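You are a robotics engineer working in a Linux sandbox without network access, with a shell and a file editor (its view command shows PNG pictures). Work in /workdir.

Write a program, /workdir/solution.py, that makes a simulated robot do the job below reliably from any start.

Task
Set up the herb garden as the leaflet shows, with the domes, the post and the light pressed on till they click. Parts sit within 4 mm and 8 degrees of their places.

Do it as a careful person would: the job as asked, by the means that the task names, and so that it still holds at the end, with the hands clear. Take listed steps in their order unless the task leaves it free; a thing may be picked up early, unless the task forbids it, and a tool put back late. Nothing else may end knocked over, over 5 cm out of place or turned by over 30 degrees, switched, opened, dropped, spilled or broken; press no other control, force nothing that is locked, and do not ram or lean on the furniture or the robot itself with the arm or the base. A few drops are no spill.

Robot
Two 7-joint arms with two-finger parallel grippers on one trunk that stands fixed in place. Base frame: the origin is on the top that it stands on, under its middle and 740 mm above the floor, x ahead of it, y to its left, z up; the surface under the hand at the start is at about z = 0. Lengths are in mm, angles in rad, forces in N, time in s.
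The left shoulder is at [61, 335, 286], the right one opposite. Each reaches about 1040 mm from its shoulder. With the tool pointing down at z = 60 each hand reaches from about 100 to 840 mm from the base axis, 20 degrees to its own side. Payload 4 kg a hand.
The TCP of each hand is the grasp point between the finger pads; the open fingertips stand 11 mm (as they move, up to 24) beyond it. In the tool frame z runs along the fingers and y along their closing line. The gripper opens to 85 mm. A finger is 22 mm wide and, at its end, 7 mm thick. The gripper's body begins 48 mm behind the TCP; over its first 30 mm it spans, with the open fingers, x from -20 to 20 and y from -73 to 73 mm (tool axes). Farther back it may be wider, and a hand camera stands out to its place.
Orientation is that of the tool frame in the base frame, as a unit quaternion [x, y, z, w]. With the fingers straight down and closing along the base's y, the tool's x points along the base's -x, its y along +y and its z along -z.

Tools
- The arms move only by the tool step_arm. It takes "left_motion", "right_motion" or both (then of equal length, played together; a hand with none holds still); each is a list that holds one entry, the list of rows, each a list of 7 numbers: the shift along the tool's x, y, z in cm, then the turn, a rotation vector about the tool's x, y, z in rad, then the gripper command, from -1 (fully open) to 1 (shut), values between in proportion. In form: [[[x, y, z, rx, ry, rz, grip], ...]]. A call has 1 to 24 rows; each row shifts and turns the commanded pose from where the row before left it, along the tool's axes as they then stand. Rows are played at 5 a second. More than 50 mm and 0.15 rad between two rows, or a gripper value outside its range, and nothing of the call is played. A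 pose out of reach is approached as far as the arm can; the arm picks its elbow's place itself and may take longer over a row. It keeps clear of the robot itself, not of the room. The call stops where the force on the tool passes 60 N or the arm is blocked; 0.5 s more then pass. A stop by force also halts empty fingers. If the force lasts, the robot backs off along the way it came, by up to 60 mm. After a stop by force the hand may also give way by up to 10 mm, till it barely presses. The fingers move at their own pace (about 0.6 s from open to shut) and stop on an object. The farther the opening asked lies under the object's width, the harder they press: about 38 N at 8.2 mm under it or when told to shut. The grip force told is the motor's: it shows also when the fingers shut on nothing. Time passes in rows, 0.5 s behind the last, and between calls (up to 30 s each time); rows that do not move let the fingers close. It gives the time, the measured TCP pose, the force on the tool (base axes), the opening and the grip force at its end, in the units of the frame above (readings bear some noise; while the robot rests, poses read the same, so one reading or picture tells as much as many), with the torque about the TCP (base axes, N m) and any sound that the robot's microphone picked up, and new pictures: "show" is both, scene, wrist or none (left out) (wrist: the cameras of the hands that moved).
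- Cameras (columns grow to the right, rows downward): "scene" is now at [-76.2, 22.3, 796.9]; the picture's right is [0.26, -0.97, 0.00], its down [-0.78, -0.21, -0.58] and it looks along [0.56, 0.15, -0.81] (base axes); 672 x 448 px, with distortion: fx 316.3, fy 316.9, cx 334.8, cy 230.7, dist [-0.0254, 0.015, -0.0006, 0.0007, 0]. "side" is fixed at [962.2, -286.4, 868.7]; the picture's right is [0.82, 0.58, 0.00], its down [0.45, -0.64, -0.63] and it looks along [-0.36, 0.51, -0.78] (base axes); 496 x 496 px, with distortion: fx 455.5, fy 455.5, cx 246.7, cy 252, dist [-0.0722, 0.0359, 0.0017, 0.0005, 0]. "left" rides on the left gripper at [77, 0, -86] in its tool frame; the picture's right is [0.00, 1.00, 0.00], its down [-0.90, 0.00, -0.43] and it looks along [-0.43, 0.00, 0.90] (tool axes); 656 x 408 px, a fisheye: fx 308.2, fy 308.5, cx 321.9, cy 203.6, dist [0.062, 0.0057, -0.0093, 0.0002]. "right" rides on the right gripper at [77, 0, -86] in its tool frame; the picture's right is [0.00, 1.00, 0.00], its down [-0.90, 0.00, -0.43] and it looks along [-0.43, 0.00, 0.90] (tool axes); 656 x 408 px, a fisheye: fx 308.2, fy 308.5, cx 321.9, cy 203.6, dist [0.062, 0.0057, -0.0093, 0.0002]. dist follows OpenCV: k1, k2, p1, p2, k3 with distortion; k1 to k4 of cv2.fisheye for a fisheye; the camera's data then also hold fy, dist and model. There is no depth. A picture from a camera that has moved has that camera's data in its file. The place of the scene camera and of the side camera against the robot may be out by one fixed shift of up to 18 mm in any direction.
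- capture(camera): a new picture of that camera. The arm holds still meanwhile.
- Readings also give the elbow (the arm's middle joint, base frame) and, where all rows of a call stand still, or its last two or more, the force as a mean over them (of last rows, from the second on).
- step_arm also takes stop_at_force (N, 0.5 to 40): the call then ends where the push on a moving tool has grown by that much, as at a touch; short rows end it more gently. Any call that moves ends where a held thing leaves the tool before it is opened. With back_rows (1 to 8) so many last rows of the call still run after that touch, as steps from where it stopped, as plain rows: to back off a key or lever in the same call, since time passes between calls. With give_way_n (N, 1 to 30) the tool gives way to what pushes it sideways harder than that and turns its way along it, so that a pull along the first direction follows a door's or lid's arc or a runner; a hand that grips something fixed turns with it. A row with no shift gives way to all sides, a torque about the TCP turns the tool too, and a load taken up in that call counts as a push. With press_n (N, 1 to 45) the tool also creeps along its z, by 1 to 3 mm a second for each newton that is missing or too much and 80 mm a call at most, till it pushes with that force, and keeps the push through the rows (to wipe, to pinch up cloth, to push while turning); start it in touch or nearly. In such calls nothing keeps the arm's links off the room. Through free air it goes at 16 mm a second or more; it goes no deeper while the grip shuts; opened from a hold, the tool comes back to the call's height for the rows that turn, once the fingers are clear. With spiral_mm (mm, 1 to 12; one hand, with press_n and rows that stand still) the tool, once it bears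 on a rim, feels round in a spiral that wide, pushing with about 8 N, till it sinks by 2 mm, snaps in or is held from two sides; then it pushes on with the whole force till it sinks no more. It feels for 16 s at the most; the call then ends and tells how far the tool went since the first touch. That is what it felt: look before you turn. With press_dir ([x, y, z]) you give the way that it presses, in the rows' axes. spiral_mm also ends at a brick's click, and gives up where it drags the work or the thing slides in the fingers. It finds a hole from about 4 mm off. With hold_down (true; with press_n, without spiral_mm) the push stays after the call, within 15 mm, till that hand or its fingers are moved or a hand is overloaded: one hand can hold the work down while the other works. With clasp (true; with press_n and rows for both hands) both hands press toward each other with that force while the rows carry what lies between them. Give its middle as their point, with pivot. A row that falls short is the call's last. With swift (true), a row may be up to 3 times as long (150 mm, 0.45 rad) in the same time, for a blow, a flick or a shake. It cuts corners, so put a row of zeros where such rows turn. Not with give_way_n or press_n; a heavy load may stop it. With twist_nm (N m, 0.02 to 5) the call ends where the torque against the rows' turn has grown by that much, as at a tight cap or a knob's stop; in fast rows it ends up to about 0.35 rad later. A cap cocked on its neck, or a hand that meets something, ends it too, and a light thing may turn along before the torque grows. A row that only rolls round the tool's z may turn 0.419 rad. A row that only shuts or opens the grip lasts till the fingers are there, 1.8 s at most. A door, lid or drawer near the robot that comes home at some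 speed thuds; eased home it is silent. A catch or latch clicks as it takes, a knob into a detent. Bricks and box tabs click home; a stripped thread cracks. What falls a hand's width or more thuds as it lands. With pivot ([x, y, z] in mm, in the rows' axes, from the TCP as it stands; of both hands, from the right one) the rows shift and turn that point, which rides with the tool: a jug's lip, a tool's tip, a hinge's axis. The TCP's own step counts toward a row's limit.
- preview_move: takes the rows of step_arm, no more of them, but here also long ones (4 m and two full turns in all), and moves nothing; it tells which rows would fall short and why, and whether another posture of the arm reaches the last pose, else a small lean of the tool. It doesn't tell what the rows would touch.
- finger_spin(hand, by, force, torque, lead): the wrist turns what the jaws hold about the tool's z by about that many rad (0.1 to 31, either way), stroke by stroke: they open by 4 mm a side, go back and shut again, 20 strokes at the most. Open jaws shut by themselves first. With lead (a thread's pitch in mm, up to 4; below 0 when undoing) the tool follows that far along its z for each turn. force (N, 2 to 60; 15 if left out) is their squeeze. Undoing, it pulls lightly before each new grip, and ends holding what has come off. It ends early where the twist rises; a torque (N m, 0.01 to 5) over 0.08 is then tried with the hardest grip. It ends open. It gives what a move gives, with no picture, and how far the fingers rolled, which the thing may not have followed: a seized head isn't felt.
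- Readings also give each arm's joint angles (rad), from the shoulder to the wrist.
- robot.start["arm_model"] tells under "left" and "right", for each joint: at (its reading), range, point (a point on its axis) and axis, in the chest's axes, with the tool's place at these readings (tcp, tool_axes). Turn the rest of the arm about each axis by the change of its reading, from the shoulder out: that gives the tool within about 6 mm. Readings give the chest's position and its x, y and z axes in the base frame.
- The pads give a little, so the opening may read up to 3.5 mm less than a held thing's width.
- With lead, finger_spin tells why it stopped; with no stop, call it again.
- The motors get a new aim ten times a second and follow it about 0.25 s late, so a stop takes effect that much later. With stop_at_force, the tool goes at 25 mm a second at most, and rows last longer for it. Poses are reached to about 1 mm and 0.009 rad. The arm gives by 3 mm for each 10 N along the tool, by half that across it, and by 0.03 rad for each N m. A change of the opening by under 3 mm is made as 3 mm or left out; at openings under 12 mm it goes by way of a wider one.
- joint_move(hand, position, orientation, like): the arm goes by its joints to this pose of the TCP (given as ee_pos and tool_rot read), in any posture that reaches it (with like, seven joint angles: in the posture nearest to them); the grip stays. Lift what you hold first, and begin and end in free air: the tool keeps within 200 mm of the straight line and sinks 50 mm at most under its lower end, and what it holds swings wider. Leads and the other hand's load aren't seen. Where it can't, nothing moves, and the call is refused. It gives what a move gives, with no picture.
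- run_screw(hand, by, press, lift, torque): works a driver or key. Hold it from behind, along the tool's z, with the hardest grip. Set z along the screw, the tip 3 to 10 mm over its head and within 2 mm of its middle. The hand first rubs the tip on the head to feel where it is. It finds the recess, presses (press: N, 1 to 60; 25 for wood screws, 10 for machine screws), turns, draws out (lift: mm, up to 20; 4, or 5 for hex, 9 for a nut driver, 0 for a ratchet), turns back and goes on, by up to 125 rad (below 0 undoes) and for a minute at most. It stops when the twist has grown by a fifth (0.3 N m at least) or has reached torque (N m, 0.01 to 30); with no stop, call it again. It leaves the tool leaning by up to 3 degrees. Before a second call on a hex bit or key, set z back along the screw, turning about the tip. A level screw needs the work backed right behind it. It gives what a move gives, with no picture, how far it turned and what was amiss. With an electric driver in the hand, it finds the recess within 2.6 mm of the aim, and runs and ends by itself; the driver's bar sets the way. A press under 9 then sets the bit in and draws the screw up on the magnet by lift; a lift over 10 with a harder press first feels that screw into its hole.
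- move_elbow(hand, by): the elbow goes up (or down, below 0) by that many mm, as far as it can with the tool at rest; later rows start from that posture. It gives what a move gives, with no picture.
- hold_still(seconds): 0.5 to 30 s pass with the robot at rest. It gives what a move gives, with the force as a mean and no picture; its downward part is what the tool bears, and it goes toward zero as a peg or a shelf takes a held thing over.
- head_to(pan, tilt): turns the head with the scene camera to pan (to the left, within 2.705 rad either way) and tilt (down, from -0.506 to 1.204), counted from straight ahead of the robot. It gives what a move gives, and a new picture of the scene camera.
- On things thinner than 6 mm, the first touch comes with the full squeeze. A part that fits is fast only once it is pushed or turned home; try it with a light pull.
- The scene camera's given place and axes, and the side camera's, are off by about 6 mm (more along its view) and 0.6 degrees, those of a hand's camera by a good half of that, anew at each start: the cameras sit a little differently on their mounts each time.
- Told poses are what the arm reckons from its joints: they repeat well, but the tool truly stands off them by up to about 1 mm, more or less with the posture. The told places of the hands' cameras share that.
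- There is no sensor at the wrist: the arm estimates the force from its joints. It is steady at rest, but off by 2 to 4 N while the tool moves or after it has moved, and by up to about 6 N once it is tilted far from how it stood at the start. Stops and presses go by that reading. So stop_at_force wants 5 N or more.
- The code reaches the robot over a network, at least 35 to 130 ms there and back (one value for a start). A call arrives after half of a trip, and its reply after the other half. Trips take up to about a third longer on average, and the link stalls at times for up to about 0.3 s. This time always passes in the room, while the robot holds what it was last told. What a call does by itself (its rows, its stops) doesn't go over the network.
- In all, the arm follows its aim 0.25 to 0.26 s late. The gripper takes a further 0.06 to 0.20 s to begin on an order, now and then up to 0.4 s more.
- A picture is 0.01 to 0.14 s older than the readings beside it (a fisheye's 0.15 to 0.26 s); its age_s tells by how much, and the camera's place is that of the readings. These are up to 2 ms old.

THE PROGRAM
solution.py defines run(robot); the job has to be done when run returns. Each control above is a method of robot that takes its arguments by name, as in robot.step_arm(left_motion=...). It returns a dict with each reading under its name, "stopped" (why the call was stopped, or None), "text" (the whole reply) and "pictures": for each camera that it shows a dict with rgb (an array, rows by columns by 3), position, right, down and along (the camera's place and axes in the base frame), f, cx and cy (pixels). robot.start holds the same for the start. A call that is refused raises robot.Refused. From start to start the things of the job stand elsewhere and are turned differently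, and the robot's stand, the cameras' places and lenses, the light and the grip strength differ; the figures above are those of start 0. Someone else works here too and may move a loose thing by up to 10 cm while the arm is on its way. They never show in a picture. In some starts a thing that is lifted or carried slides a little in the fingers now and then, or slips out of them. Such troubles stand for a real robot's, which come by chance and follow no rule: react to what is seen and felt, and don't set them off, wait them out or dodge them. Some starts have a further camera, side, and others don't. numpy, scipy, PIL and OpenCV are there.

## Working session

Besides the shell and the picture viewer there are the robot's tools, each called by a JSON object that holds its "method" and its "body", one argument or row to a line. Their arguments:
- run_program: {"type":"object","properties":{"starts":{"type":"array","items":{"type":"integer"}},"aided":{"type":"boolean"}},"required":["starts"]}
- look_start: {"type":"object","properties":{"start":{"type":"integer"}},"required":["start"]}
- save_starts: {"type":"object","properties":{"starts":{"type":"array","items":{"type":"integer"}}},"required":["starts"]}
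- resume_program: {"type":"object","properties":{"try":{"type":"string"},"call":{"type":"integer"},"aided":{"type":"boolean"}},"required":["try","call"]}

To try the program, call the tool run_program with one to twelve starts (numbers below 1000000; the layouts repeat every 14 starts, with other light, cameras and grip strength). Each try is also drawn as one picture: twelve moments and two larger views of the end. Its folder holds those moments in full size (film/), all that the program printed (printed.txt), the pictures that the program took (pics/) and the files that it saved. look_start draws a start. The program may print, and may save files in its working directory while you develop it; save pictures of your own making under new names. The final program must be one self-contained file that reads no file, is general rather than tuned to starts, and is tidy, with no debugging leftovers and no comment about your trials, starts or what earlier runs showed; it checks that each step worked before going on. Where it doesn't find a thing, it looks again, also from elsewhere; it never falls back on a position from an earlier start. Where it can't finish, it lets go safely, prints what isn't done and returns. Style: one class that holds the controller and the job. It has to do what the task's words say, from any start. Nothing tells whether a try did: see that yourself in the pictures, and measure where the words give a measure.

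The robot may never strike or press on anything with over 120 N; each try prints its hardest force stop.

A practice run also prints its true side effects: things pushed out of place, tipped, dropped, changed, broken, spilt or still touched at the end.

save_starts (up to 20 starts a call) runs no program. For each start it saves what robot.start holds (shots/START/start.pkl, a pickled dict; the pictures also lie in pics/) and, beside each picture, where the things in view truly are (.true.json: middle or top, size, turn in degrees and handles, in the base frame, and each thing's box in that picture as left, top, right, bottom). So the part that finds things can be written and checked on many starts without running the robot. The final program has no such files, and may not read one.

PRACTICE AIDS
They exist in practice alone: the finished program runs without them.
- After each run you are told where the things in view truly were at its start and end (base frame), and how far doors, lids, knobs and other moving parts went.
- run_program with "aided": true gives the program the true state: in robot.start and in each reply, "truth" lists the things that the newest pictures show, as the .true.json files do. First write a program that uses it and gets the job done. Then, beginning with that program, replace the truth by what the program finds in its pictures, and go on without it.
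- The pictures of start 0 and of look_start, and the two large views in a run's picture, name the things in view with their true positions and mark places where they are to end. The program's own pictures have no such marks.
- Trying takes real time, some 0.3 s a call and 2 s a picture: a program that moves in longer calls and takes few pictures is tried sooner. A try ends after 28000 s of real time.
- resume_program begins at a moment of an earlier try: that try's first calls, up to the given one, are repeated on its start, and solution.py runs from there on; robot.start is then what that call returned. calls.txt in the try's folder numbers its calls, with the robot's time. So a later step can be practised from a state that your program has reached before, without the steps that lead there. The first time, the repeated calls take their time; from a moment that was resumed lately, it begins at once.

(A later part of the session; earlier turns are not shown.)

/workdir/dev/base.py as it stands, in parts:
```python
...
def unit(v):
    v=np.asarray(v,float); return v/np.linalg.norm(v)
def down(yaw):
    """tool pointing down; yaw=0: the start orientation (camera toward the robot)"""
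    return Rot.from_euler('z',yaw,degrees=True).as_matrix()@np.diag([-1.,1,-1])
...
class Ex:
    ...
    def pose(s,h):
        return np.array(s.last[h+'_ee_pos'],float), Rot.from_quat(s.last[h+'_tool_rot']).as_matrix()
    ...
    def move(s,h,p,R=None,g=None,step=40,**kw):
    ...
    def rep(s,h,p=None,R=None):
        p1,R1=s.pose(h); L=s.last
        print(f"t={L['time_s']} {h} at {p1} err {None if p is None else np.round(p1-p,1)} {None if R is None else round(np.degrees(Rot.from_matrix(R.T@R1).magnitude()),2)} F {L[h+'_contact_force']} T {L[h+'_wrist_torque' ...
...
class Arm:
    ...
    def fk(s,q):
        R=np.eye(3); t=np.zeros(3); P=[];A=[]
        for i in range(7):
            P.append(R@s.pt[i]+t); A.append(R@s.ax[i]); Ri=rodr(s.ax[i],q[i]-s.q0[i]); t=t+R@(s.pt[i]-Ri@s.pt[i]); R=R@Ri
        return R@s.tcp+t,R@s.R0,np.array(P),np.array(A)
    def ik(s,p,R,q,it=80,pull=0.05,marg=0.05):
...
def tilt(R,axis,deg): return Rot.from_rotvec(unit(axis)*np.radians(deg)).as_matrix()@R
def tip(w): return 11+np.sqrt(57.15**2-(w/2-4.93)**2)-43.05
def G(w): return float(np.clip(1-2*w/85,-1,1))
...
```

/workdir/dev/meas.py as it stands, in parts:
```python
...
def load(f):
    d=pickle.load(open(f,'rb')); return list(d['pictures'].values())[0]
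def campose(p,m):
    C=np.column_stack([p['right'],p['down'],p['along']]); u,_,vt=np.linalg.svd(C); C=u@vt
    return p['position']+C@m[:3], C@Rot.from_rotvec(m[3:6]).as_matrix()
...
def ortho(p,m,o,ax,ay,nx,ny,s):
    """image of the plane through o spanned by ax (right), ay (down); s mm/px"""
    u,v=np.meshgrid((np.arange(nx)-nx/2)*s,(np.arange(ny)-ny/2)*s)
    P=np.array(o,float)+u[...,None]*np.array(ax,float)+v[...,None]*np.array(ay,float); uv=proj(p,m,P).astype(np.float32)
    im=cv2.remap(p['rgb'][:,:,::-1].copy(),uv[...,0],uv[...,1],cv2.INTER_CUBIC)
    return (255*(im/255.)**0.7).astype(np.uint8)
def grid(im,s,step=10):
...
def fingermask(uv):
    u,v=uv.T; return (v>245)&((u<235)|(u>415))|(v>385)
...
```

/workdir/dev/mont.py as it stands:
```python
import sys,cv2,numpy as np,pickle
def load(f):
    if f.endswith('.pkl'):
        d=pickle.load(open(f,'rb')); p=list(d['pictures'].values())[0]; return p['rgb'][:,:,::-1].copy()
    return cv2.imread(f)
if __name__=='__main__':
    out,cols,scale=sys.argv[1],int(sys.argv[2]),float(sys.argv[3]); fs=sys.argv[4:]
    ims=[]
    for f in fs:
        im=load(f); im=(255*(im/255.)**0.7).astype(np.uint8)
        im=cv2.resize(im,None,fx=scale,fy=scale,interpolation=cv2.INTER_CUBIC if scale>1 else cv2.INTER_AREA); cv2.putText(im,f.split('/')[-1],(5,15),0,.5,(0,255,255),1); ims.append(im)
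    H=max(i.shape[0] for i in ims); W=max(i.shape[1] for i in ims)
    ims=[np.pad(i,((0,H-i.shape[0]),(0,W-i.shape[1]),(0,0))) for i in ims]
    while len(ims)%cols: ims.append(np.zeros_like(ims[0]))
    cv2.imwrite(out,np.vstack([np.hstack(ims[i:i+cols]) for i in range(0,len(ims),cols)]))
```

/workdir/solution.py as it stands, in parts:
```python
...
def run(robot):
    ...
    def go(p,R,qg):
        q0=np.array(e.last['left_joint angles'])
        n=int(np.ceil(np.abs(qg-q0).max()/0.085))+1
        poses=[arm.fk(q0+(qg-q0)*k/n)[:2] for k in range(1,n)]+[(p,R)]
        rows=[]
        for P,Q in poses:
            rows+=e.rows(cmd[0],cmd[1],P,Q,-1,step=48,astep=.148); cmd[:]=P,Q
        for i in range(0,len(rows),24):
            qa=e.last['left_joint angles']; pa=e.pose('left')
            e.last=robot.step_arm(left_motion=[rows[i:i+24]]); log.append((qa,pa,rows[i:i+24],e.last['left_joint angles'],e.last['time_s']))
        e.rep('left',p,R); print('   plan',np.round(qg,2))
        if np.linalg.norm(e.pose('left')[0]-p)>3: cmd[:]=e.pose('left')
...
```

{"method": "run_program", "body": {
  "starts": [3],
  "aided": true
}}

```text
start 3: the program ran to its end; ended at 101 s after 48 calls; force stops 0; side effects: none; picture: runs/006_start3/film.png
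truly, at the start (base frame, mm): herb garden tank middle [574.0, 232.0, 39.0], turned 1.0 degrees; grow deck middle [809.0, 170.0, 22.0], turned -90.0 degrees; grow basket middle [378.0, 325.0, 36.0], turned 13.0 degrees; peat plug middle [224.0, 363.0, 28.0], turned -168.0 degrees; grow basket middle [369.0, 202.0, 36.0], turned -180.0 degrees; peat plug middle [317.0, 334.0, 38.0], turned 8.0 degrees; grow basket middle [441.0, 99.0, 19.0], turned 79.0 degrees; peat plug middle [164.0, 60.0, 38.0], turned 170.0 degrees; grow dome middle [229.0, 292.0, 25.0], turned -180.0 degrees; grow dome middle [229.0, 202.0, 25.0], turned -180.0 degrees; grow dome middle [229.0, 112.0, 25.0], turned -180.0 degrees; lamp post middle [171.0, 202.0, 24.0], turned 0.0 degrees; grow light middle [1029.0, 162.0, 20.0], turned 8.0 degrees; herb garden leaflet middle [583.0, -106.0, 133.0], turned 177.0 degrees; herb garden parts board middle [275.0, 202.0, 12.0], turned -180.0 degrees
truly, at the end (base frame, mm): herb garden tank middle [574.0, 232.0, 39.0], turned 1.0 degrees; grow deck middle [809.0, 170.0, 22.0], turned -90.0 degrees; grow basket middle [378.0, 325.0, 36.0], turned 13.0 degrees; peat plug middle [224.0, 363.0, 28.0], turned -168.0 degrees; grow basket middle [369.0, 202.0, 36.0], turned -180.0 degrees; peat plug middle [317.0, 334.0, 38.0], turned 8.0 degrees; grow basket middle [441.0, 99.0, 19.0], turned 79.0 degrees; peat plug middle [164.0, 60.0, 38.0], turned 170.0 degrees; grow dome middle [229.0, 292.0, 25.0], turned -180.0 degrees; grow dome middle [229.0, 202.0, 25.0], turned -180.0 degrees; grow dome middle [229.0, 112.0, 25.0], turned -180.0 degrees; lamp post middle [171.0, 202.0, 24.0], turned 0.0 degrees; grow light middle [1029.0, 162.0, 20.0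], turned 8.0 degrees; herb garden parts board middle [275.0, 202.0, 12.0], turned -180.0 degrees; herb garden leaflet middle [583.0, -106.0, 133.0], turned 177.0 degrees
 [0.  0.5 1.1] 0.19 F [0.0, -0.1, -1.5] T [-0.02, 0.03, -0.03] w 85.3 0.1 q [0.545, 0.014, 0.051, 2.114, 0.003, 1.016, 1.6] stop None {}
   plan [ 0.35  0.02 -0.15  2.11  0.    1.01  1.6 ]
t=61.0 left at [300.1 149.8 201.5] err [ 0.1 -0.2  1.5] 0.09 F [-0.2, -1.3, -2.8] T [0.37, -0.24, 0.16] w 85.3 0.1 q [0.829, -0.01, -0.286, 2.433, 0.833, 0.648, -1.777] stop None {}
   plan [ 0.57  0.   -0.54  2.43  0.85  0.64 -1.79]
t=64.4 left at [450.2 150.5 300.9] err [0.2 0.5 0.9] 0.41 F [-0.6, -0.8, -2.0] T [0.27, -0.2, 0.1] w 85.3 0.1 q [0.579, 0.037, -0.068, 1.983, 0.461, 0.75, -0.932] stop None {}
   plan [ 0.56  0.04 -0.09  1.99  0.47  0.74 -0.94]
t=67.8 left at [599.9 200.3 249.9] err [-0.1  0.3 -0.1] 0.16 F [1.1, -0.1, -0.3] T [0.01, 0.03, -0.06] w 85.3 0.2 q [0.232, 0.63, -0.002, 1.154, -0.002, 1.358, -0.234] stop None {}
   plan [ 0.26  0.63  0.04  1.15 -0.03  1.36 -0.22]
t=72.4 left at [600.1 200.1 250.3] err [0.1 0.1 0.3] 0.15 F [-0.1, 1.0, -0.8] T [-0.13, 0.04, -0.04] w 85.3 0.0 q [0.072, 0.654, -0.323, 1.143, 0.201, 1.37, 1.028] stop None {}
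   plan [ 0.19  0.64 -0.09  1.15  0.06  1.36  1.12]
t=80.4 left at [599.8 200.5 250.3] err [-0.2  0.5  0.3] 0.32 F [-0.4, 0.5, 0.1] T [-0.11, -0.15, -0.04] w 85.3 0.0 q [0.403, 0.639, 0.328, 1.157, -0.195, 1.379, -1.491] stop None {}
   plan [ 0.41  0.64  0.34  1.16 -0.21  1.37 -1.49]
t=85.0 left at [700.5 200.6 230.2] err [0.5 0.6 0.2] 0.26 F [0.8, -1.0, -1.4] T [0.21, 0.06, 0.03] w 85.3 0.0 q [0.227, 0.763, 0.024, 0.983, 0.021, 1.225, -0.211] stop None {}
   plan [ 0.25  0.76  0.08  0.98 -0.02  1.22 -0.19]
t=88.0 left at [800.3 200.2 231.7] err [0.3 0.2 1.7] 0.26 F [-0.4, -1.4, -0.6] T [0.25, -0.1, 0.25] w 85.3 0.1 q [0.272, 0.738, 0.098, 1.197, 0.099, 0.613, -0.286] stop None {}
   plan [ 0.3   0.74  0.16  1.2   0.04  0.61 -0.24]
t=92.7 left at [559.5 120.4 281.4] err [-0.5  0.4  1.4] 0.27 F [1.6, -0.2, -1.0] T [-0.1, 0.07, -0.13] w 85.3 0.2 q [0.415, 0.522, 0.283, 1.29, -0.415, 1.319, -1.646] stop None {}
   plan [ 0.39  0.53  0.24  1.28 -0.39  1.32 -1.66]
t=95.1 left at [449.1  80.3 280.8] err [-0.9  0.3  0.8] 0.36 F [1.4, 0.5, -1.9] T [-0.18, 0.08, -0.05] w 85.3 0.1 q [0.597, 0.309, 0.258, 1.618, -0.358, 1.152, -1.791] stop None {}
   plan [ 0.64  0.32  0.32  1.61 -0.38  1.16 -1.77]
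t=100.2 left at [449.3 250.  230.8] err [-0.7  0.   0.8] 0.41 F [1.4, -0.5, -0.6] T [0.19, 0.1, -0.07] w 85.3 0.1 q [0.255, 0.29, 0.077, 1.773, -0.031, 1.08, -0.166] stop None {}
   plan [ 0.24  0.29  0.05  1.77 -0.02  1.08 -0.18]
```

```bash
cd /workdir; R=$(ls -d runs/*|tail -1); echo $R; grep -E "^t=|plan|slept" $R/printed.txt | sed -E 's/ F .* q / q /; s/stop None \{\}//; s/left at \[[^]]*\]//' | paste - - | cut -c1-190
```

```text
runs/006_start3
t=1.7 right at [ 330.4 -100.3  399.8] err [ 0.4 -0.3 -0.2] 0.11 q [0.707, 0.094, 0.009, 1.461, -0.002, 1.585, 2.443] 	t=3.3 right at [ 300.1 -250.3  419.9] err [ 0.1 -0.3 -0.1] 0.11 q [0.525
t=10.8  err [ 0.5 -0.8 -0.1] 0.28 q [0.147, 0.298, -0.075, 1.766, 0.028, 1.08, -0.229] 	   plan [ 0.24  0.29  0.05  1.77 -0.02  1.08 -0.18]
slept 0.5001857280731201	t=16.6  err [0.6 0.1 0.9] 0.2 q [-0.014, 0.309, -0.276, 1.763, 0.093, 1.082, 0.757] 
   plan [ 0.19  0.29 -0.01  1.77  0.    1.08  0.85]	t=20.4  err [0.2 0.4 0.9] 0.26 q [-0.175, 0.337, -0.492, 1.758, 0.173, 1.093, 1.721] 
   plan [-0.17  0.34 -0.49  1.76  0.18  1.09  1.72]	t=29.5  err [0.6 0.4 0.4] 0.16 q [0.414, 0.319, 0.131, 1.733, -0.049, 1.094, -1.314] 
   plan [ 0.49  0.32  0.22  1.74 -0.08  1.09 -1.29]	t=32.9  err [0.6 0.2 1.3] 0.28 q [0.579, 0.325, 0.349, 1.738, -0.124, 1.1, -2.288] 
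   plan [ 0.99  0.42  0.94  1.76 -0.37  1.16 -2.03]	t=35.3  err [0.7 0.9 0.3] 0.15 q [0.749, 0.009, 0.267, 2.122, -0.005, 1.012, -2.573] 
   plan [ 0.5   0.02  0.01  2.12 -0.    1.01 -2.59]	t=38.1  err [0.8 0.2 0.9] 0.38 q [0.862, 0.049, 0.096, 2.114, 0.279, 1.059, -1.962] 
   plan [ 0.73  0.06 -0.05  2.11  0.29  1.06 -1.98]	t=43.1  err [0.9 0.2 1. ] 0.11 q [0.661, 0.01, 0.176, 2.115, -0.003, 1.014, -0.487] 
   plan [ 0.39  0.02 -0.11  2.11  0.    1.01 -0.49]	t=46.7  err [0.6 0.  0.9] 0.26 q [0.714, 0.187, 0.115, 1.953, 0.098, 1.241, 0.408] 
   plan [ 0.58  0.19 -0.05  1.95  0.12  1.24  0.37]	t=51.1  err [0.  0.5 1.1] 0.19 q [0.545, 0.014, 0.051, 2.114, 0.003, 1.016, 1.6] 
   plan [ 0.35  0.02 -0.15  2.11  0.    1.01  1.6 ]	t=61.0  err [ 0.1 -0.2  1.5] 0.09 q [0.829, -0.01, -0.286, 2.433, 0.833, 0.648, -1.777] 
   plan [ 0.57  0.   -0.54  2.43  0.85  0.64 -1.79]	t=64.4  err [0.2 0.5 0.9] 0.41 q [0.579, 0.037, -0.068, 1.983, 0.461, 0.75, -0.932] 
   plan [ 0.56  0.04 -0.09  1.99  0.47  0.74 -0.94]	t=67.8  err [-0.1  0.3 -0.1] 0.16 q [0.232, 0.63, -0.002, 1.154, -0.002, 1.358, -0.234] 
   plan [ 0.26  0.63  0.04  1.15 -0.03  1.36 -0.22]	t=72.4  err [0.1 0.1 0.3] 0.15 q [0.072, 0.654, -0.323, 1.143, 0.201, 1.37, 1.028] 
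   plan [ 0.19  0.64 -0.09  1.15  0.06  1.36  1.12]	t=80.4  err [-0.2  0.5  0.3] 0.32 q [0.403, 0.639, 0.328, 1.157, -0.195, 1.379, -1.491] 
   plan [ 0.41  0.64  0.34  1.16 -0.21  1.37 -1.49]	t=85.0  err [0.5 0.6 0.2] 0.26 q [0.227, 0.763, 0.024, 0.983, 0.021, 1.225, -0.211] 
   plan [ 0.25  0.76  0.08  0.98 -0.02  1.22 -0.19]	t=88.0  err [0.3 0.2 1.7] 0.26 q [0.272, 0.738, 0.098, 1.197, 0.099, 0.613, -0.286] 
   plan [ 0.3   0.74  0.16  1.2   0.04  0.61 -0.24]	t=92.7  err [-0.5  0.4  1.4] 0.27 q [0.415, 0.522, 0.283, 1.29, -0.415, 1.319, -1.646] 
   plan [ 0.39  0.53  0.24  1.28 -0.39  1.32 -1.66]	t=95.1  err [-0.9  0.3  0.8] 0.36 q [0.597, 0.309, 0.258, 1.618, -0.358, 1.152, -1.791] 
   plan [ 0.64  0.32  0.32  1.61 -0.38  1.16 -1.77]	t=100.2  err [-0.7  0.   0.8] 0.41 q [0.255, 0.29, 0.077, 1.773, -0.031, 1.08, -0.166] 
   plan [ 0.24  0.29  0.05  1.77 -0.02  1.08 -0.18]	
```

```bash
cd /workdir/dev; cat > ba2.py <<'EOF'
from meas import *
import sys
exec(open('base.py').read())
D=sys.argv[1]
recs=[pickle.load(open(f,'rb')) for f in sorted(glob.glob(D+'/k*.pkl'))]; pics=[r['pictures']['left'] for r in recs]; N=len(pics)
st=pickle.load(open('/workdir/shots/3/start.pkl','rb')); arm=Arm(st,'left')
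def cr(p,uv):
    xy=(uv-[p['cx'],p['cy']])/[p['f'],p['fy']]; td=np.linalg.norm(xy,axis=1); k=p['dist']; th=td.copy()
    for _ in range(10): t2=th*th; th=td/(1+t2*(k[0]+t2*(k[1]+t2*(k[2]+t2*k[3]))))
    return np.c_[xy/td[:,None]*np.sin(th)[:,None],np.cos(th)]
sift=cv2.SIFT_create(contrastThreshold=0.012,enable_precise_upscale=True); F=[]
for p in pics:
    g=cv2.cvtColor(p['rgb'],cv2.COLOR_RGB2GRAY); k,d=sift.detectAndCompute(g,None); uv=np.array([x.pt for x in k]); ok=~fingermask(uv)&(np.array([x.size for x in k])<8); F.append((cr(p,uv[ok]),d[ok]))
bf=cv2.BFMatcher(); par={}
def root(a):
    while par.setdefault(a,a)!=a: a=par[a]
    return a
cams=[campose(p,np.zeros(6)) for p in pics]
for i in range(N):
    for j in range(i):
        ms=[a for a,b in bf.knnMatch(F[i][1],F[j][1],k=2) if a.distance<.65*b.distance]
        if len(ms)<5 or np.linalg.norm(cams[i][0]-cams[j][0])<20: continue
        a=np.array([x.queryIdx for x in ms]); b=np.array([x.trainIdx for x in ms]); r1=F[i][0][a]@cams[i][1].T; r2=F[j][0][b]@cams[j][1].T; t=unit(cams[i][0]-cams[j][0])
        n1=np.cross(t,r1); e=308*(n1*r2).sum(1)/np.linalg.norm(n1,axis=1)
        for x,y in zip(a[abs(e)<12],b[abs(e)<12]): par[root((i,x))]=root((j,y))
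tr={}
for a in list(par): tr.setdefault(root(a),[]).append(a)
tr=[t for t in tr.values() if len(t)>=3 and len({i for i,_ in t})==len(t)]
V=np.array([i for t in tr for i,_ in t]); Tn=np.array([k for k,t in enumerate(tr) for _ in t]); Rr=np.array([F[i][0][x] for t in tr for i,x in t]); print(len(tr),len(V))
W=np.ones(len(V))
def resid(O,C,out=False):
    r=np.einsum('nij,nj->ni',C[V],Rr); Pm=(np.eye(3)-r[:,:,None]*r[:,None,:]); A=np.zeros((len(tr),3,3)); b=np.zeros((len(tr),3))
    np.add.at(A,Tn,Pm*W[:,None,None]); np.add.at(b,Tn,np.einsum('nij,nj->ni',Pm,O[V])*W[:,None]); X=np.linalg.solve(A+1e-9*np.eye(3),b[...,None])[...,0]
    d=X[Tn]-O[V]; d/=np.linalg.norm(d,axis=1)[:,None]; e=308*np.cross(d,r)
    return (e,X) if out else e
S=np.array([1,1,1,np.pi/180,np.pi/180,np.pi/180])
JA=[arm.fk(np.array(r['q']))[2:] for r in recs]
def model(x,kind):
    O=[];C=[]
    for i,p in enumerate(pics):
        o,c=campose(p,x[:6]*S)
        if kind=='joint':
            P,A=JA[i]; w=A*np.radians(x[6:13])[:,None]; o=o+np.cross(w,o-P).sum(0); c=Rot.from_rotvec(w.sum(0)).as_matrix()@c
        if kind=='free':
            d=x[6+6*i:12+6*i]; o=o+d[:3]; c=Rot.from_rotvec(np.radians(d[3:])).as_matrix()@c
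        O.append(o);C.append(c)
    return np.array(O),np.array(C)
x6=np.zeros(6)
for kind,pr in(('mount',np.zeros(0)),('joint',np.ones(7)*10),('free',np.tile([2,2,2,20,20,20],N))):
    x=np.r_[x6,np.zeros(len(pr))]
    for it in range(4 if kind!='free' else 2):
        f=lambda x:np.r_[(resid(*model(x,kind))*np.sqrt(W)[:,None]).ravel(),x[6:]*pr]
        for _ in range(2):
            f0=f(x); J=np.stack([(f(x+1e-3*np.eye(len(x))[k])-f0)/1e-3 for k in range(len(x))],1); x=x-np.linalg.solve(J.T@J,J.T@f0)
        e=np.linalg.norm(resid(*model(x,kind)),axis=1); s=max(.3,1.5*np.median(e)); W=1/(1+(e/s)**2)**2+1e-4
    x6=x[:6]; e,X=resid(*model(x,kind),True); e=np.linalg.norm(e,axis=1)
    print(kind,np.round(x[:13 if kind=='joint' else 6],2),'med',np.median(e).round(3),[round(float(np.median(e[V==i])),2) for i in range(N)])
    z=X[:,2]; print('  floor z',np.median(z[z<-600]).round(1))
    if kind=='free': print(np.round(x[6:].reshape(N,6),2))
    if kind=='mount': np.save('mount3.npy',x6*S)
EOF
time python3 ba2.py ../runs/006_start3
```

```text
923 3978
mount [ 0.4   4.04 -0.58  0.09  0.    0.12] med 0.191 [0.2, 0.23, 0.28, 0.18, 0.58, 0.29, 0.22, 0.15, 0.27, 0.17, 0.24, 0.19, 0.12, 0.18, 0.2, 0.13, 0.32, 0.48, 0.6, 0.16]
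  floor z -728.5
joint [ 0.55  3.89  0.21  0.1   0.01  0.09  0.   -0.    0.02 -0.02 -0.06  0.03
  0.  ] med 0.161 [0.18, 0.22, 0.27, 0.15, 0.37, 0.38, 0.15, 0.14, 0.19, 0.15, 0.13, 0.15, 0.12, 0.18, 0.16, 0.1, 0.28, 0.33, 0.43, 0.15]
  floor z -732.1
free [0.57 3.83 0.41 0.09 0.   0.1 ] med 0.143 [0.14, 0.19, 0.24, 0.14, 0.37, 0.4, 0.13, 0.14, 0.17, 0.15, 0.14, 0.11, 0.11, 0.18, 0.12, 0.1, 0.24, 0.28, 0.45, 0.13]
  floor z -729.9
[[ 0.08 -0.08 -0.07 -0.01 -0.01 -0.01]
 [-0.01 -0.02  0.   -0.    0.01  0.01]
 [-0.06 -0.02  0.03  0.01 -0.   -0.  ]
 [-0.02 -0.04  0.    0.    0.   -0.  ]
 [ 0.06 -0.01  0.05 -0.   -0.    0.  ]
 [-0.03  0.02  0.    0.    0.    0.  ]
 [-0.03  0.12 -0.09  0.01  0.01 -0.  ]
 [ 0.02 -0.01  0.03  0.   -0.   -0.  ]
 [-0.01 -0.02 -0.03  0.    0.01  0.01]
 [ 0.02 -0.02  0.01 -0.   -0.01 -0.  ]
 [ 0.01  0.19 -0.02  0.03 -0.    0.01]
 [-0.03  0.05 -0.08 -0.01  0.01  0.02]
 [ 0.02 -0.02 -0.02 -0.   -0.01 -0.01]
 [-0.03  0.04 -0.01  0.    0.01  0.01]
 [ 0.01 -0.04  0.1  -0.    0.   -0.  ]
 [ 0.04 -0.03 -0.04 -0.01 -0.01 -0.01]
 [-0.03 -0.02 -0.02 -0.01  0.01  0.01]
 [ 0.06 -0.01  0.07 -0.   -0.01  0.  ]
 [-0.07 -0.05  0.01 -0.    0.   -0.  ]
 [ 0.01 -0.05  0.06  0.   -0.01 -0.  ]]
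real	0m6.205s
user	0m10.073s
sys	0m0.337s
```

```bash
cd /workdir; cat > dev/e5.py <<'EOF'
class Mv(Ex):
    def __init__(s,robot):
        super().__init__(robot); s.arm=Arm(robot.start,'left'); s.cmd=list(s.pose('left')); s.w=85
    def play(s,poses,step=45,**kw):
        rows=[]
        for P,Q in poses:
            rows+=s.rows(s.cmd[0],s.cmd[1],np.array(P,float),Q,G(s.w),step=step,astep=.148); s.cmd=[np.array(P,float),Q]
        for i in range(0,len(rows),24):
            s.last=s.r.step_arm(left_motion=[rows[i:i+24]],**kw)
            if s.last['stopped']: break
        s.rep('left',*s.cmd)
        extra=[l for l in s.last['text'].split('\n') if not l.startswith(('left','right','chest','head','time'))]
        if extra: print('   >>',extra)
        if s.last['stopped'] or 'press_n' in kw: s.cmd=list(s.pose('left'))
    def go(s,p,R,seed=None):
        p=np.array(p,float); q0=np.array(s.last['left_joint angles'])
        yaw=np.arctan2(R[0,1],-R[1,1])
        qg,err=s.arm.ik(p,R,seed or [0.3,0.4,0,1.4,0,1.3,-yaw])
        if err>1: print('IK',err,qg)
        n=int(np.ceil(np.abs(qg-q0).max()/0.085))+1
        s.play([s.arm.fk(q0+(qg-q0)*k/n)[:2] for k in range(1,n)]+[(p,R)])
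    def line(s,p,R=None,step=45,**kw): s.play([(p,s.cmd[1] if R is None else R)],step,**kw)
    def jaw(s,w): s.w=w; s.play([s.cmd]*2)
    def shot(s,name,cam='left'):
        time.sleep(.5); r=s.r.capture(camera=cam); r['pose']=s.pose('left'); r['w']=s.last['left_gripper_width']; pickle.dump(r,open(f'{name}.pkl','wb')); return r
    def tr(s,name,near,r=None):
        r=r or s.r.capture(camera='side')
        c=[t for t in r['truth'] if name in t['name']]
        t=min(c,key=lambda t:np.linalg.norm(np.array(t['centre'][:2])-near[:2])); print('   truth',t['name'],t['centre'],t['yaw'],t['tilt'],t['foot_top_z']); return t
    def pick(s,p,R,w0,w1):
        p=np.array(p,float); s.w=w0; s.go([p[0],p[1],180],R); s.line(p+[0,0,25]); s.line(p,step=12); s.jaw(w1); s.line([p[0],p[1],180],step=30)
def run(robot):
    e=Mv(robot); D=down(180)
    e.move('right',[330,-100,400]); e.move('right',[300,-250,420])
    e.go([400,110,170],D); e.line([400,110,85]); e.shot('basket0')
    e.line([441,99,130]); e.go([441,140,120],down(270)); e.line([441,140,85]); e.shot('basket1'); e.line([441,140,180])
    e.go([300,200,170],D); e.line([300,200,75]); e.shot('dome0'); e.line([300,200,170])
    e.go([160,130,170],D); e.line([160,130,100]); e.shot('post0'); e.line([160,130,170])
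    e.go([880,180,200],tilt(D,[0,1,0],-45)); e.line([930,170,130]); e.shot('light0'); e.line([860,180,200])
    R=tilt(down(180),[0,1,0],-15)
    e.pick([809+6,170+43,21+26],R,30,0); e.shot('deck0')
    r=e.shot('x','side'); e.tr('deck',np.array([809,170]),r)
    R2=tilt(R,[0,0,1],91)
    t=e.tr('tank',np.array([574,232]),r); c=np.array(t['centre'][:2])+[.3,-16]
    e.go([c[0]-43,c[1]+6,190],R2); e.line([c[0]-43,c[1]+6,135]); e.shot('deck1')
    e.line([c[0]-43,c[1]+6,105],step=5,stop_at_force=8); e.jaw(25); e.line([c[0]-43,c[1]+6,190]); e.tr('deck',c); e.w=85
    e.go([c[0],c[1],170],down(270)); e.shot('deck2')
    R=down(270)
    e.pick([369,202,55+tip(44)],D,70,40); e.shot('basket2')
    e.go([c[0],c[1],200],R); e.line([c[0],c[1],150]); e.line([c[0],c[1],105],step=8,stop_at_force=8); e.jaw(60); e.line([c[0],c[1],170]); e.shot('basket3'); e.tr('basket',c)
    e.pick([317,334,58+tip(28)],D,50,24); e.shot('plug0')
    e.go([c[0],c[1],200],R); e.line([c[0],c[1],150]); e.line([c[0],c[1],105],step=8,stop_at_force=8); e.jaw(45); e.line([c[0],c[1],170]); e.shot('plug1'); e.tr('plug',c)
    e.pick([229,112,13+tip(48)],D,70,0); e.shot('dome1')
    e.go([c[0],c[1],200],R); e.line([c[0],c[1],135]); e.shot('dome2'); e.line([c[0],c[1],100],step=4,stop_at_force=6)
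    e.tr('dome',c)
    for f in (8,12,18,25):
        e.play([e.cmd]*5,press_n=f); e.tr('dome',c)
    e.jaw(65); e.line([c[0],c[1],170]); e.shot('dome3'); e.tr('dome',c); e.line([c[0],c[1],220])
EOF
cat dev/base.py dev/e5.py > solution.py
```

```text
(no output)
```

{"method": "run_program", "body": {
  "starts": [3],
  "aided": true
}}

```text
start 3: the program ran to its end; ended at 138 s after 90 calls; force stops 0; side effects: none; picture: runs/007_start3/film.png
truly, at the start (base frame, mm): herb garden tank middle [574.0, 232.0, 39.0], turned 1.0 degrees; grow deck middle [809.0, 170.0, 22.0], turned -90.0 degrees; grow basket middle [378.0, 325.0, 36.0], turned 13.0 degrees; peat plug middle [224.0, 363.0, 28.0], turned -168.0 degrees; grow basket middle [369.0, 202.0, 36.0], turned -180.0 degrees; peat plug middle [317.0, 334.0, 38.0], turned 8.0 degrees; grow basket middle [441.0, 99.0, 19.0], turned 79.0 degrees; peat plug middle [164.0, 60.0, 38.0], turned 170.0 degrees; grow dome middle [229.0, 292.0, 25.0], turned -180.0 degrees; grow dome middle [229.0, 202.0, 25.0], turned -180.0 degrees; grow dome middle [229.0, 112.0, 25.0], turned -180.0 degrees; lamp post middle [171.0, 202.0, 24.0], turned 0.0 degrees; grow light middle [1029.0, 162.0, 20.0], turned 8.0 degrees; herb garden leaflet middle [583.0, -106.0, 133.0], turned 177.0 degrees; herb garden parts board middle [275.0, 202.0, 12.0], turned -180.0 degrees
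truly, at the end (base frame, mm): herb garden tank middle [574.0, 232.0, 39.0], turned 1.0 degrees; grow deck middle [574.0, 216.0, 84.0], turned 1.0 degrees; grow basket middle [378.0, 325.0, 36.0], turned 13.0 degrees; peat plug middle [224.0, 363.0, 28.0], turned -168.0 degrees; grow basket middle [575.0, 216.0, 69.0], turned -88.0 degrees; grow basket middle [441.0, 99.0, 19.0], turned 79.0 degrees; peat plug middle [164.0, 60.0, 38.0], turned 170.0 degrees; grow dome middle [229.0, 292.0, 25.0], turned -180.0 degrees; grow dome middle [229.0, 202.0, 25.0], turned -180.0 degrees; grow dome middle [575.0, 216.0, 101.0], turned -90.0 degrees; lamp post middle [171.0, 202.0, 24.0], turned 0.0 degrees; grow light middle [1029.0, 162.0, 20.0], turned 8.0 degrees; herb garden leaflet middle [583.0, -106.0, 133.0], turned 177.0 degrees; herb garden parts board middle [275.0, 202.0, 12.0], turned -180.0 degrees; herb garden parts board middle [881.0, 169.0, 5.0], turned 180.0 degrees
.3 F [-1.3, -0.3, 0.3] T [-0.06, -0.19, -0.01] w 44.3 27.8 q [0.328, 0.602, 0.192, 1.379, -0.115, 1.173, -1.7] stop None {}
t=124.0 left at [573.3 216.7 134.2] err [-1.   0.7 -0.8] 0.3 F [-1.2, 1.5, -1.5] T [-0.17, -0.13, -0.02] w 46.8 29.0 q [0.326, 0.675, 0.185, 1.475, -0.133, 1.005, -1.682] stop None {}
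t=126.8 left at [574.  216.4 111.7] err [-0.3  0.4 11.7] 0.28 F [-0.2, 0.7, 1.6] T [-0.12, -0.12, 0.0] w 47.7 29.2 q [0.325, 0.707, 0.182, 1.497, -0.141, 0.953, -1.676] stop stopped in row 8 (left hand): the force on the tool changed by as much as was asked; the commanded pose now lies on the row's line, as far along as the tool got {}
   >> ["stopped in row 8 (left hand): the force on the tool changed by as much as was asked; the commanded pose now lies on the row's line, as far along as the tool got"]
   truth grow dome [574.0, 216.0, 102.0] -90.0 1 [87.0, 117.0]
t=128.4 left at [574.5 216.3 111.4] err [ 0.5 -0.1 -0.3] 0.42 F [-0.2, 0.7, 7.7] T [-0.15, -0.08, -0.02] w 47.7 28.8 q [0.325, 0.705, 0.182, 1.503, -0.143, 0.942, -1.674] stop None {}
   truth grow dome [575.0, 216.0, 102.0] -90.0 0 [87.0, 116.0]
t=130.1 left at [574.7 216.3 111.3] err [ 0.2  0.  -0.1] 0.0 F [-1.3, 1.0, 11.3] T [-0.14, -0.05, -0.04] w 47.7 28.7 q [0.325, 0.705, 0.182, 1.504, -0.143, 0.942, -1.674] stop None {}
   truth grow dome [575.0, 216.0, 102.0] -90.0 0 [87.0, 116.0]
t=131.8 left at [574.6 216.2 110.3] err [-0.1 -0.1 -1. ] 0.11 F [-4.2, 1.9, 17.7] T [-0.18, -0.04, -0.05] w 47.7 28.9 q [0.325, 0.707, 0.182, 1.506, -0.145, 0.937, -1.672] stop None {}
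   >> ['heard: snap']
   truth grow dome [575.0, 216.0, 101.0] -90.0 0 [86.0, 115.0]
t=133.4 left at [574.9 216.1 110.2] err [ 0.3 -0.1 -0.1] 0.16 F [-6.4, 2.4, 24.8] T [-0.13, 0.09, -0.05] w 47.7 28.6 q [0.325, 0.709, 0.182, 1.504, -0.145, 0.941, -1.672] stop None {}
   truth grow dome [575.0, 216.0, 101.0] -90.0 0 [86.0, 115.0]
t=135.3 left at [574.9 216.1 110.2] err [0. 0. 0.] 0.0 F [-1.1, 1.2, 0.0] T [-0.2, -0.24, -0.07] w 65.1 0.1 q [0.325, 0.707, 0.183, 1.504, -0.147, 0.941, -1.672] stop None {}
t=136.5 left at [573.6 216.2 155.9] err [ -0.7   0.2 -14.1] 0.0 F [-0.1, 1.2, -0.3] T [-0.26, -0.07, -0.03] w 65.1 0.0 q [0.332, 0.646, 0.195, 1.452, -0.134, 1.054, -1.681] stop None {}
   truth grow dome [575.0, 216.0, 101.0] -90.0 0 [86.0, 115.0]
t=138.1 left at [572.9 216.2 205.9] err [ -1.4   0.2 -14.1] 0.08 F [-0.5, 0.5, 0.3] T [-0.1, -0.15, -0.17] w 65.1 0.2 q [0.339, 0.592, 0.208, 1.377, -0.124, 1.183, -1.691] stop None {}
```

```bash
cd /workdir; R=$(ls -d runs/*|tail -1); echo $R; sed -E 's/ T \[[^]]*\]//; s/ q \[[^]]*\]//; s/stop None \{\}//; s/left at //' $R/printed.txt | tail -n +17 | grep -B1 -A0 -E "truth|>>|stop|w (4|5|2)[0-9.]* (2|3|1)[0-9]\." | cut -c1-220;  python3 dev/mont.py v/a.png 3 1 $R/{basket?,plug?,dome?,deck?,post?,light?}.pkl
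```

```text
runs/007_start3
t=46.8 [814.6 212.3  47.2] err [-0.4 -0.7  0.2] 0.18 F [0.5, -0.8, -0.7] w 29.6 0.0 
t=48.2 [814.5 212.3  47.2] err [-0.5 -0.7  0.2] 0.24 F [0.6, -0.3, -1.0] w 5.2 27.4 
t=49.9 [814.7 212.1 180.1] err [-0.3 -0.9  0.1] 0.29 F [0.0, 1.2, -1.8] w 4.8 26.8 
   truth grow deck [809.0, 169.0, 154.0] -90.0 0 [142.0, 167.0]
   truth herb garden tank [574.0, 232.0, 39.0] 1.0 0 [0.0, 78.0]
t=56.3 [531.1 221.1 189.7] err [-0.2 -0.9 -0.3] 0.48 F [0.2, 0.2, -2.0] w 4.8 27.1 
t=58.0 [531.2 221.  135.2] err [-0.1 -1.   0.2] 0.25 F [-0.5, 0.0, -0.8] w 4.8 26.8 
t=60.4 [531.3 221.  109.3] err [ 0.  -1.   4.3] 0.35 F [-2.4, -0.8, 5.5] w 4.8 27.1 
--
t=63.9 [531.1 221.3 189.3] err [-0.2 -0.7 -0.7] 0.12 F [-0.4, 0.0, -0.4] w 24.8 0.0 
   truth grow deck [574.0, 216.0, 84.0] 1.0 0 [72.0, 95.0]
--
t=73.4 [368.5 201.8  77.6] err [-0.5 -0.2  0.1] 0.16 F [0.8, 1.0, -0.4] w 70.3 0.1 
t=75.5 [368.9 201.6  79. ] err [-0.1 -0.4  1.5] 0.0 F [-0.4, 2.3, 1.5] w 42.0 16.3 
t=77.0 [369.  201.7 180.7] err [ 0.  -0.3  0.7] 0.11 F [-0.6, 0.0, -0.5] w 42.0 17.0 
t=81.2 [574.3 214.8 200.2] err [ 0.  -1.2  0.2] 0.14 F [-3.1, 0.9, -1.1] w 42.0 17.3 
t=82.2 [574.4 215.  150.5] err [ 0.1 -1.   0.5] 0.3 F [0.2, 1.0, 0.0] w 42.0 17.0 
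t=84.9 [574.3 215.5 111.2] err [ 0.  -0.5  6.2] 0.2 F [0.3, 0.4, 0.4] w 42.0 17.4 stop stopped in row 6 (left hand): the force on the tool changed by as much as was asked; the commanded pose now lies on the row's line, a
   >> ["stopped in row 6 (left hand): the force on the tool changed by as much as was asked; the commanded pose now lies on the row's line, as far along as the tool got"]
--
t=87.2 [574.3 216.3 170.5] err [0.  0.3 0.5] 0.16 F [-0.3, -0.3, -1.2] w 60.5 0.1 
   truth grow basket [574.0, 215.0, 69.0] -90.0 0 [43.0, 95.0]
--
t=95.0 [316.4 332.8  82.8] err [-0.6 -1.2  0.4] 0.26 F [-0.2, 0.3, -0.6] w 50.4 0.0 
t=96.4 [316.2 333.2  82.9] err [-0.8 -0.8  0.5] 0.26 F [-0.2, 0.3, -0.6] w 29.2 19.3 
t=97.7 [315.8 333.  180.9] err [-1.2 -1.   0.9] 0.28 F [-1.0, 0.6, 0.0] w 29.2 19.0 
t=103.1 [573.9 215.5 199.8] err [-0.4 -0.5 -0.2] 0.16 F [-0.1, 0.3, -1.2] w 29.2 19.1 
t=104.1 [574.2 215.6 149.5] err [-0.1 -0.4 -0.5] 0.0 F [-0.3, 0.1, 0.5] w 29.2 18.9 
t=106.4 [574.4 215.7 118.9] err [ 0.1 -0.3 13.9] 0.0 F [0.3, 0.2, 2.1] w 29.2 19.4 stop stopped in row 6 (left hand): the force on the tool changed by as much as was asked; the commanded pose now lies on the row's line, 
   >> ["stopped in row 6 (left hand): the force on the tool changed by as much as was asked; the commanded pose now lies on the row's line, as far along as the tool got"]
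--
t=108.6 [573.5 216.3 169.9] err [-0.8  0.3 -0.1] 0.18 F [-0.8, -1.0, -0.4] w 44.7 0.0 
   truth peat plug [573.0, 216.0, 74.0] 98.0 0 [46.0, 102.0]
--
t=115.0 [228.7 112.3  34.8] err [-0.3  0.3 -0. ] 0.43 F [0.2, -0.2, 1.1] w 69.9 0.0 
t=116.9 [228.6 112.3  35.1] err [-0.4  0.3  0.3] 0.34 F [0.9, 0.2, -0.2] w 44.3 28.2 
t=118.5 [228.4 112.1 180.4] err [-0.6  0.1  0.4] 0.34 F [0.9, 0.9, -1.2] w 44.3 28.5 
t=122.9 [574.4 216.9 199.4] err [ 0.1  0.9 -0.6] 0.3 F [-1.3, -0.3, 0.3] w 44.3 27.8 
t=124.0 [573.3 216.7 134.2] err [-1.   0.7 -0.8] 0.3 F [-1.2, 1.5, -1.5] w 46.8 29.0 
t=126.8 [574.  216.4 111.7] err [-0.3  0.4 11.7] 0.28 F [-0.2, 0.7, 1.6] w 47.7 29.2 stop stopped in row 8 (left hand): the force on the tool changed by as much as was asked; the commanded pose now lies on the row's line
   >> ["stopped in row 8 (left hand): the force on the tool changed by as much as was asked; the commanded pose now lies on the row's line, as far along as the tool got"]
   truth grow dome [574.0, 216.0, 102.0] -90.0 1 [87.0, 117.0]
t=128.4 [574.5 216.3 111.4] err [ 0.5 -0.1 -0.3] 0.42 F [-0.2, 0.7, 7.7] w 47.7 28.8 
   truth grow dome [575.0, 216.0, 102.0] -90.0 0 [87.0, 116.0]
t=130.1 [574.7 216.3 111.3] err [ 0.2  0.  -0.1] 0.0 F [-1.3, 1.0, 11.3] w 47.7 28.7 
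   truth grow dome [575.0, 216.0, 102.0] -90.0 0 [87.0, 116.0]
t=131.8 [574.6 216.2 110.3] err [-0.1 -0.1 -1. ] 0.11 F [-4.2, 1.9, 17.7] w 47.7 28.9 
   >> ['heard: snap']
   truth grow dome [575.0, 216.0, 101.0] -90.0 0 [86.0, 115.0]
t=133.4 [574.9 216.1 110.2] err [ 0.3 -0.1 -0.1] 0.16 F [-6.4, 2.4, 24.8] w 47.7 28.6 
   truth grow dome [575.0, 216.0, 101.0] -90.0 0 [86.0, 115.0]
--
t=136.5 [573.6 216.2 155.9] err [ -0.7   0.2 -14.1] 0.0 F [-0.1, 1.2, -0.3] w 65.1 0.0 
   truth grow dome [575.0, 216.0, 101.0] -90.0 0 [86.0, 115.0]
```

View /workdir/v/a.png

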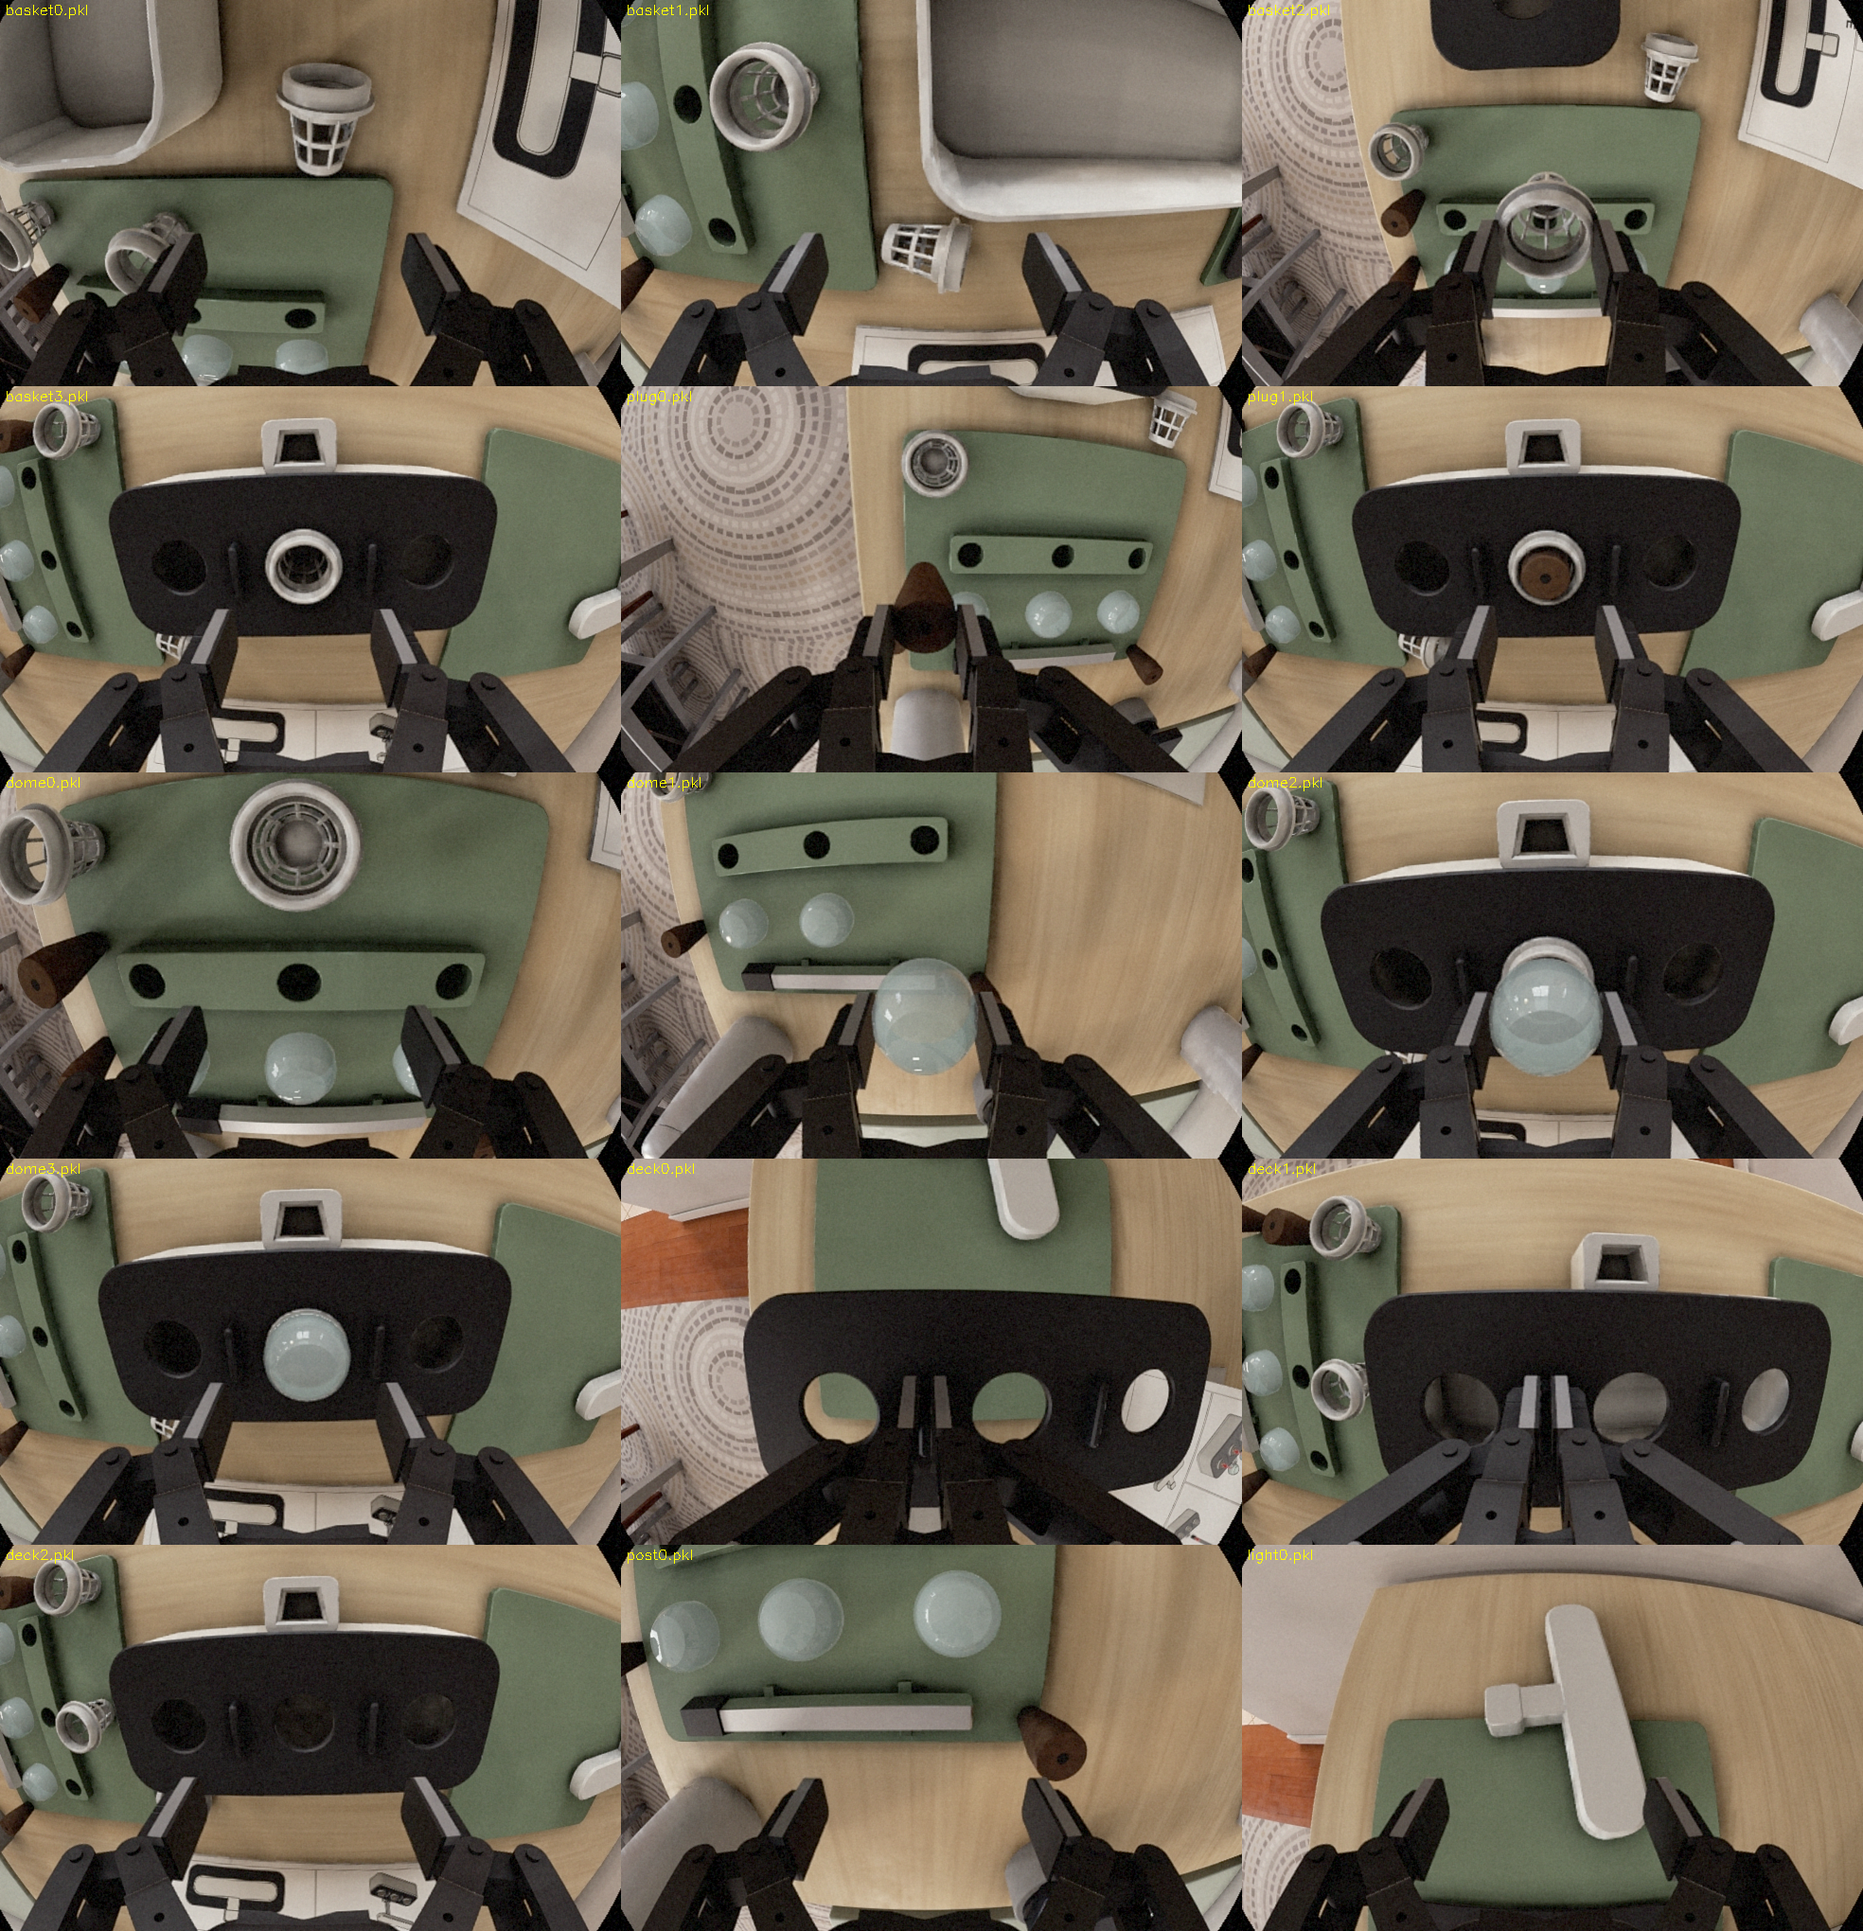

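```bash
cd /workdir/dev; cat > m3.py <<'EOF'
from meas import *
m3=np.load('mount3.npy'); m3[2]=0
L=lambda n:load(f'/workdir/runs/007_start3/{n}.pkl')
def ax(yaw,el=0): 
    c,s=np.cos(np.radians(yaw)),np.sin(np.radians(yaw)); ce,se=np.cos(np.radians(el)),np.sin(np.radians(el)); return [c*ce,s*ce,se],[s,-c,0]
a=grid(ortho(L('basket0'),m3,[441,99,19],*ax(-5,16),560,440,.125),.125,5)
m0=np.array([-.4,-2.3,-1,.002,-.003,.003])
b=grid(ortho(load('/workdir/runs/004_start0/c10.pkl'),m0,[422,279,12],*ax(5,8),640,440,.125),.125,5)
c=grid(ortho(L('post0'),m3,[171,202,33],*ax(-90),1200,240,.2),.2,10)
d=grid(ortho(L('light0'),m3,[1029,162,28],*ax(8,-5),1200,640,.2),.2,10)
cv2.imwrite('../v/a.png',np.vstack([np.hstack([a,b]),c,d]))
EOF
python3 m3.py
```

```text
(no output)
```

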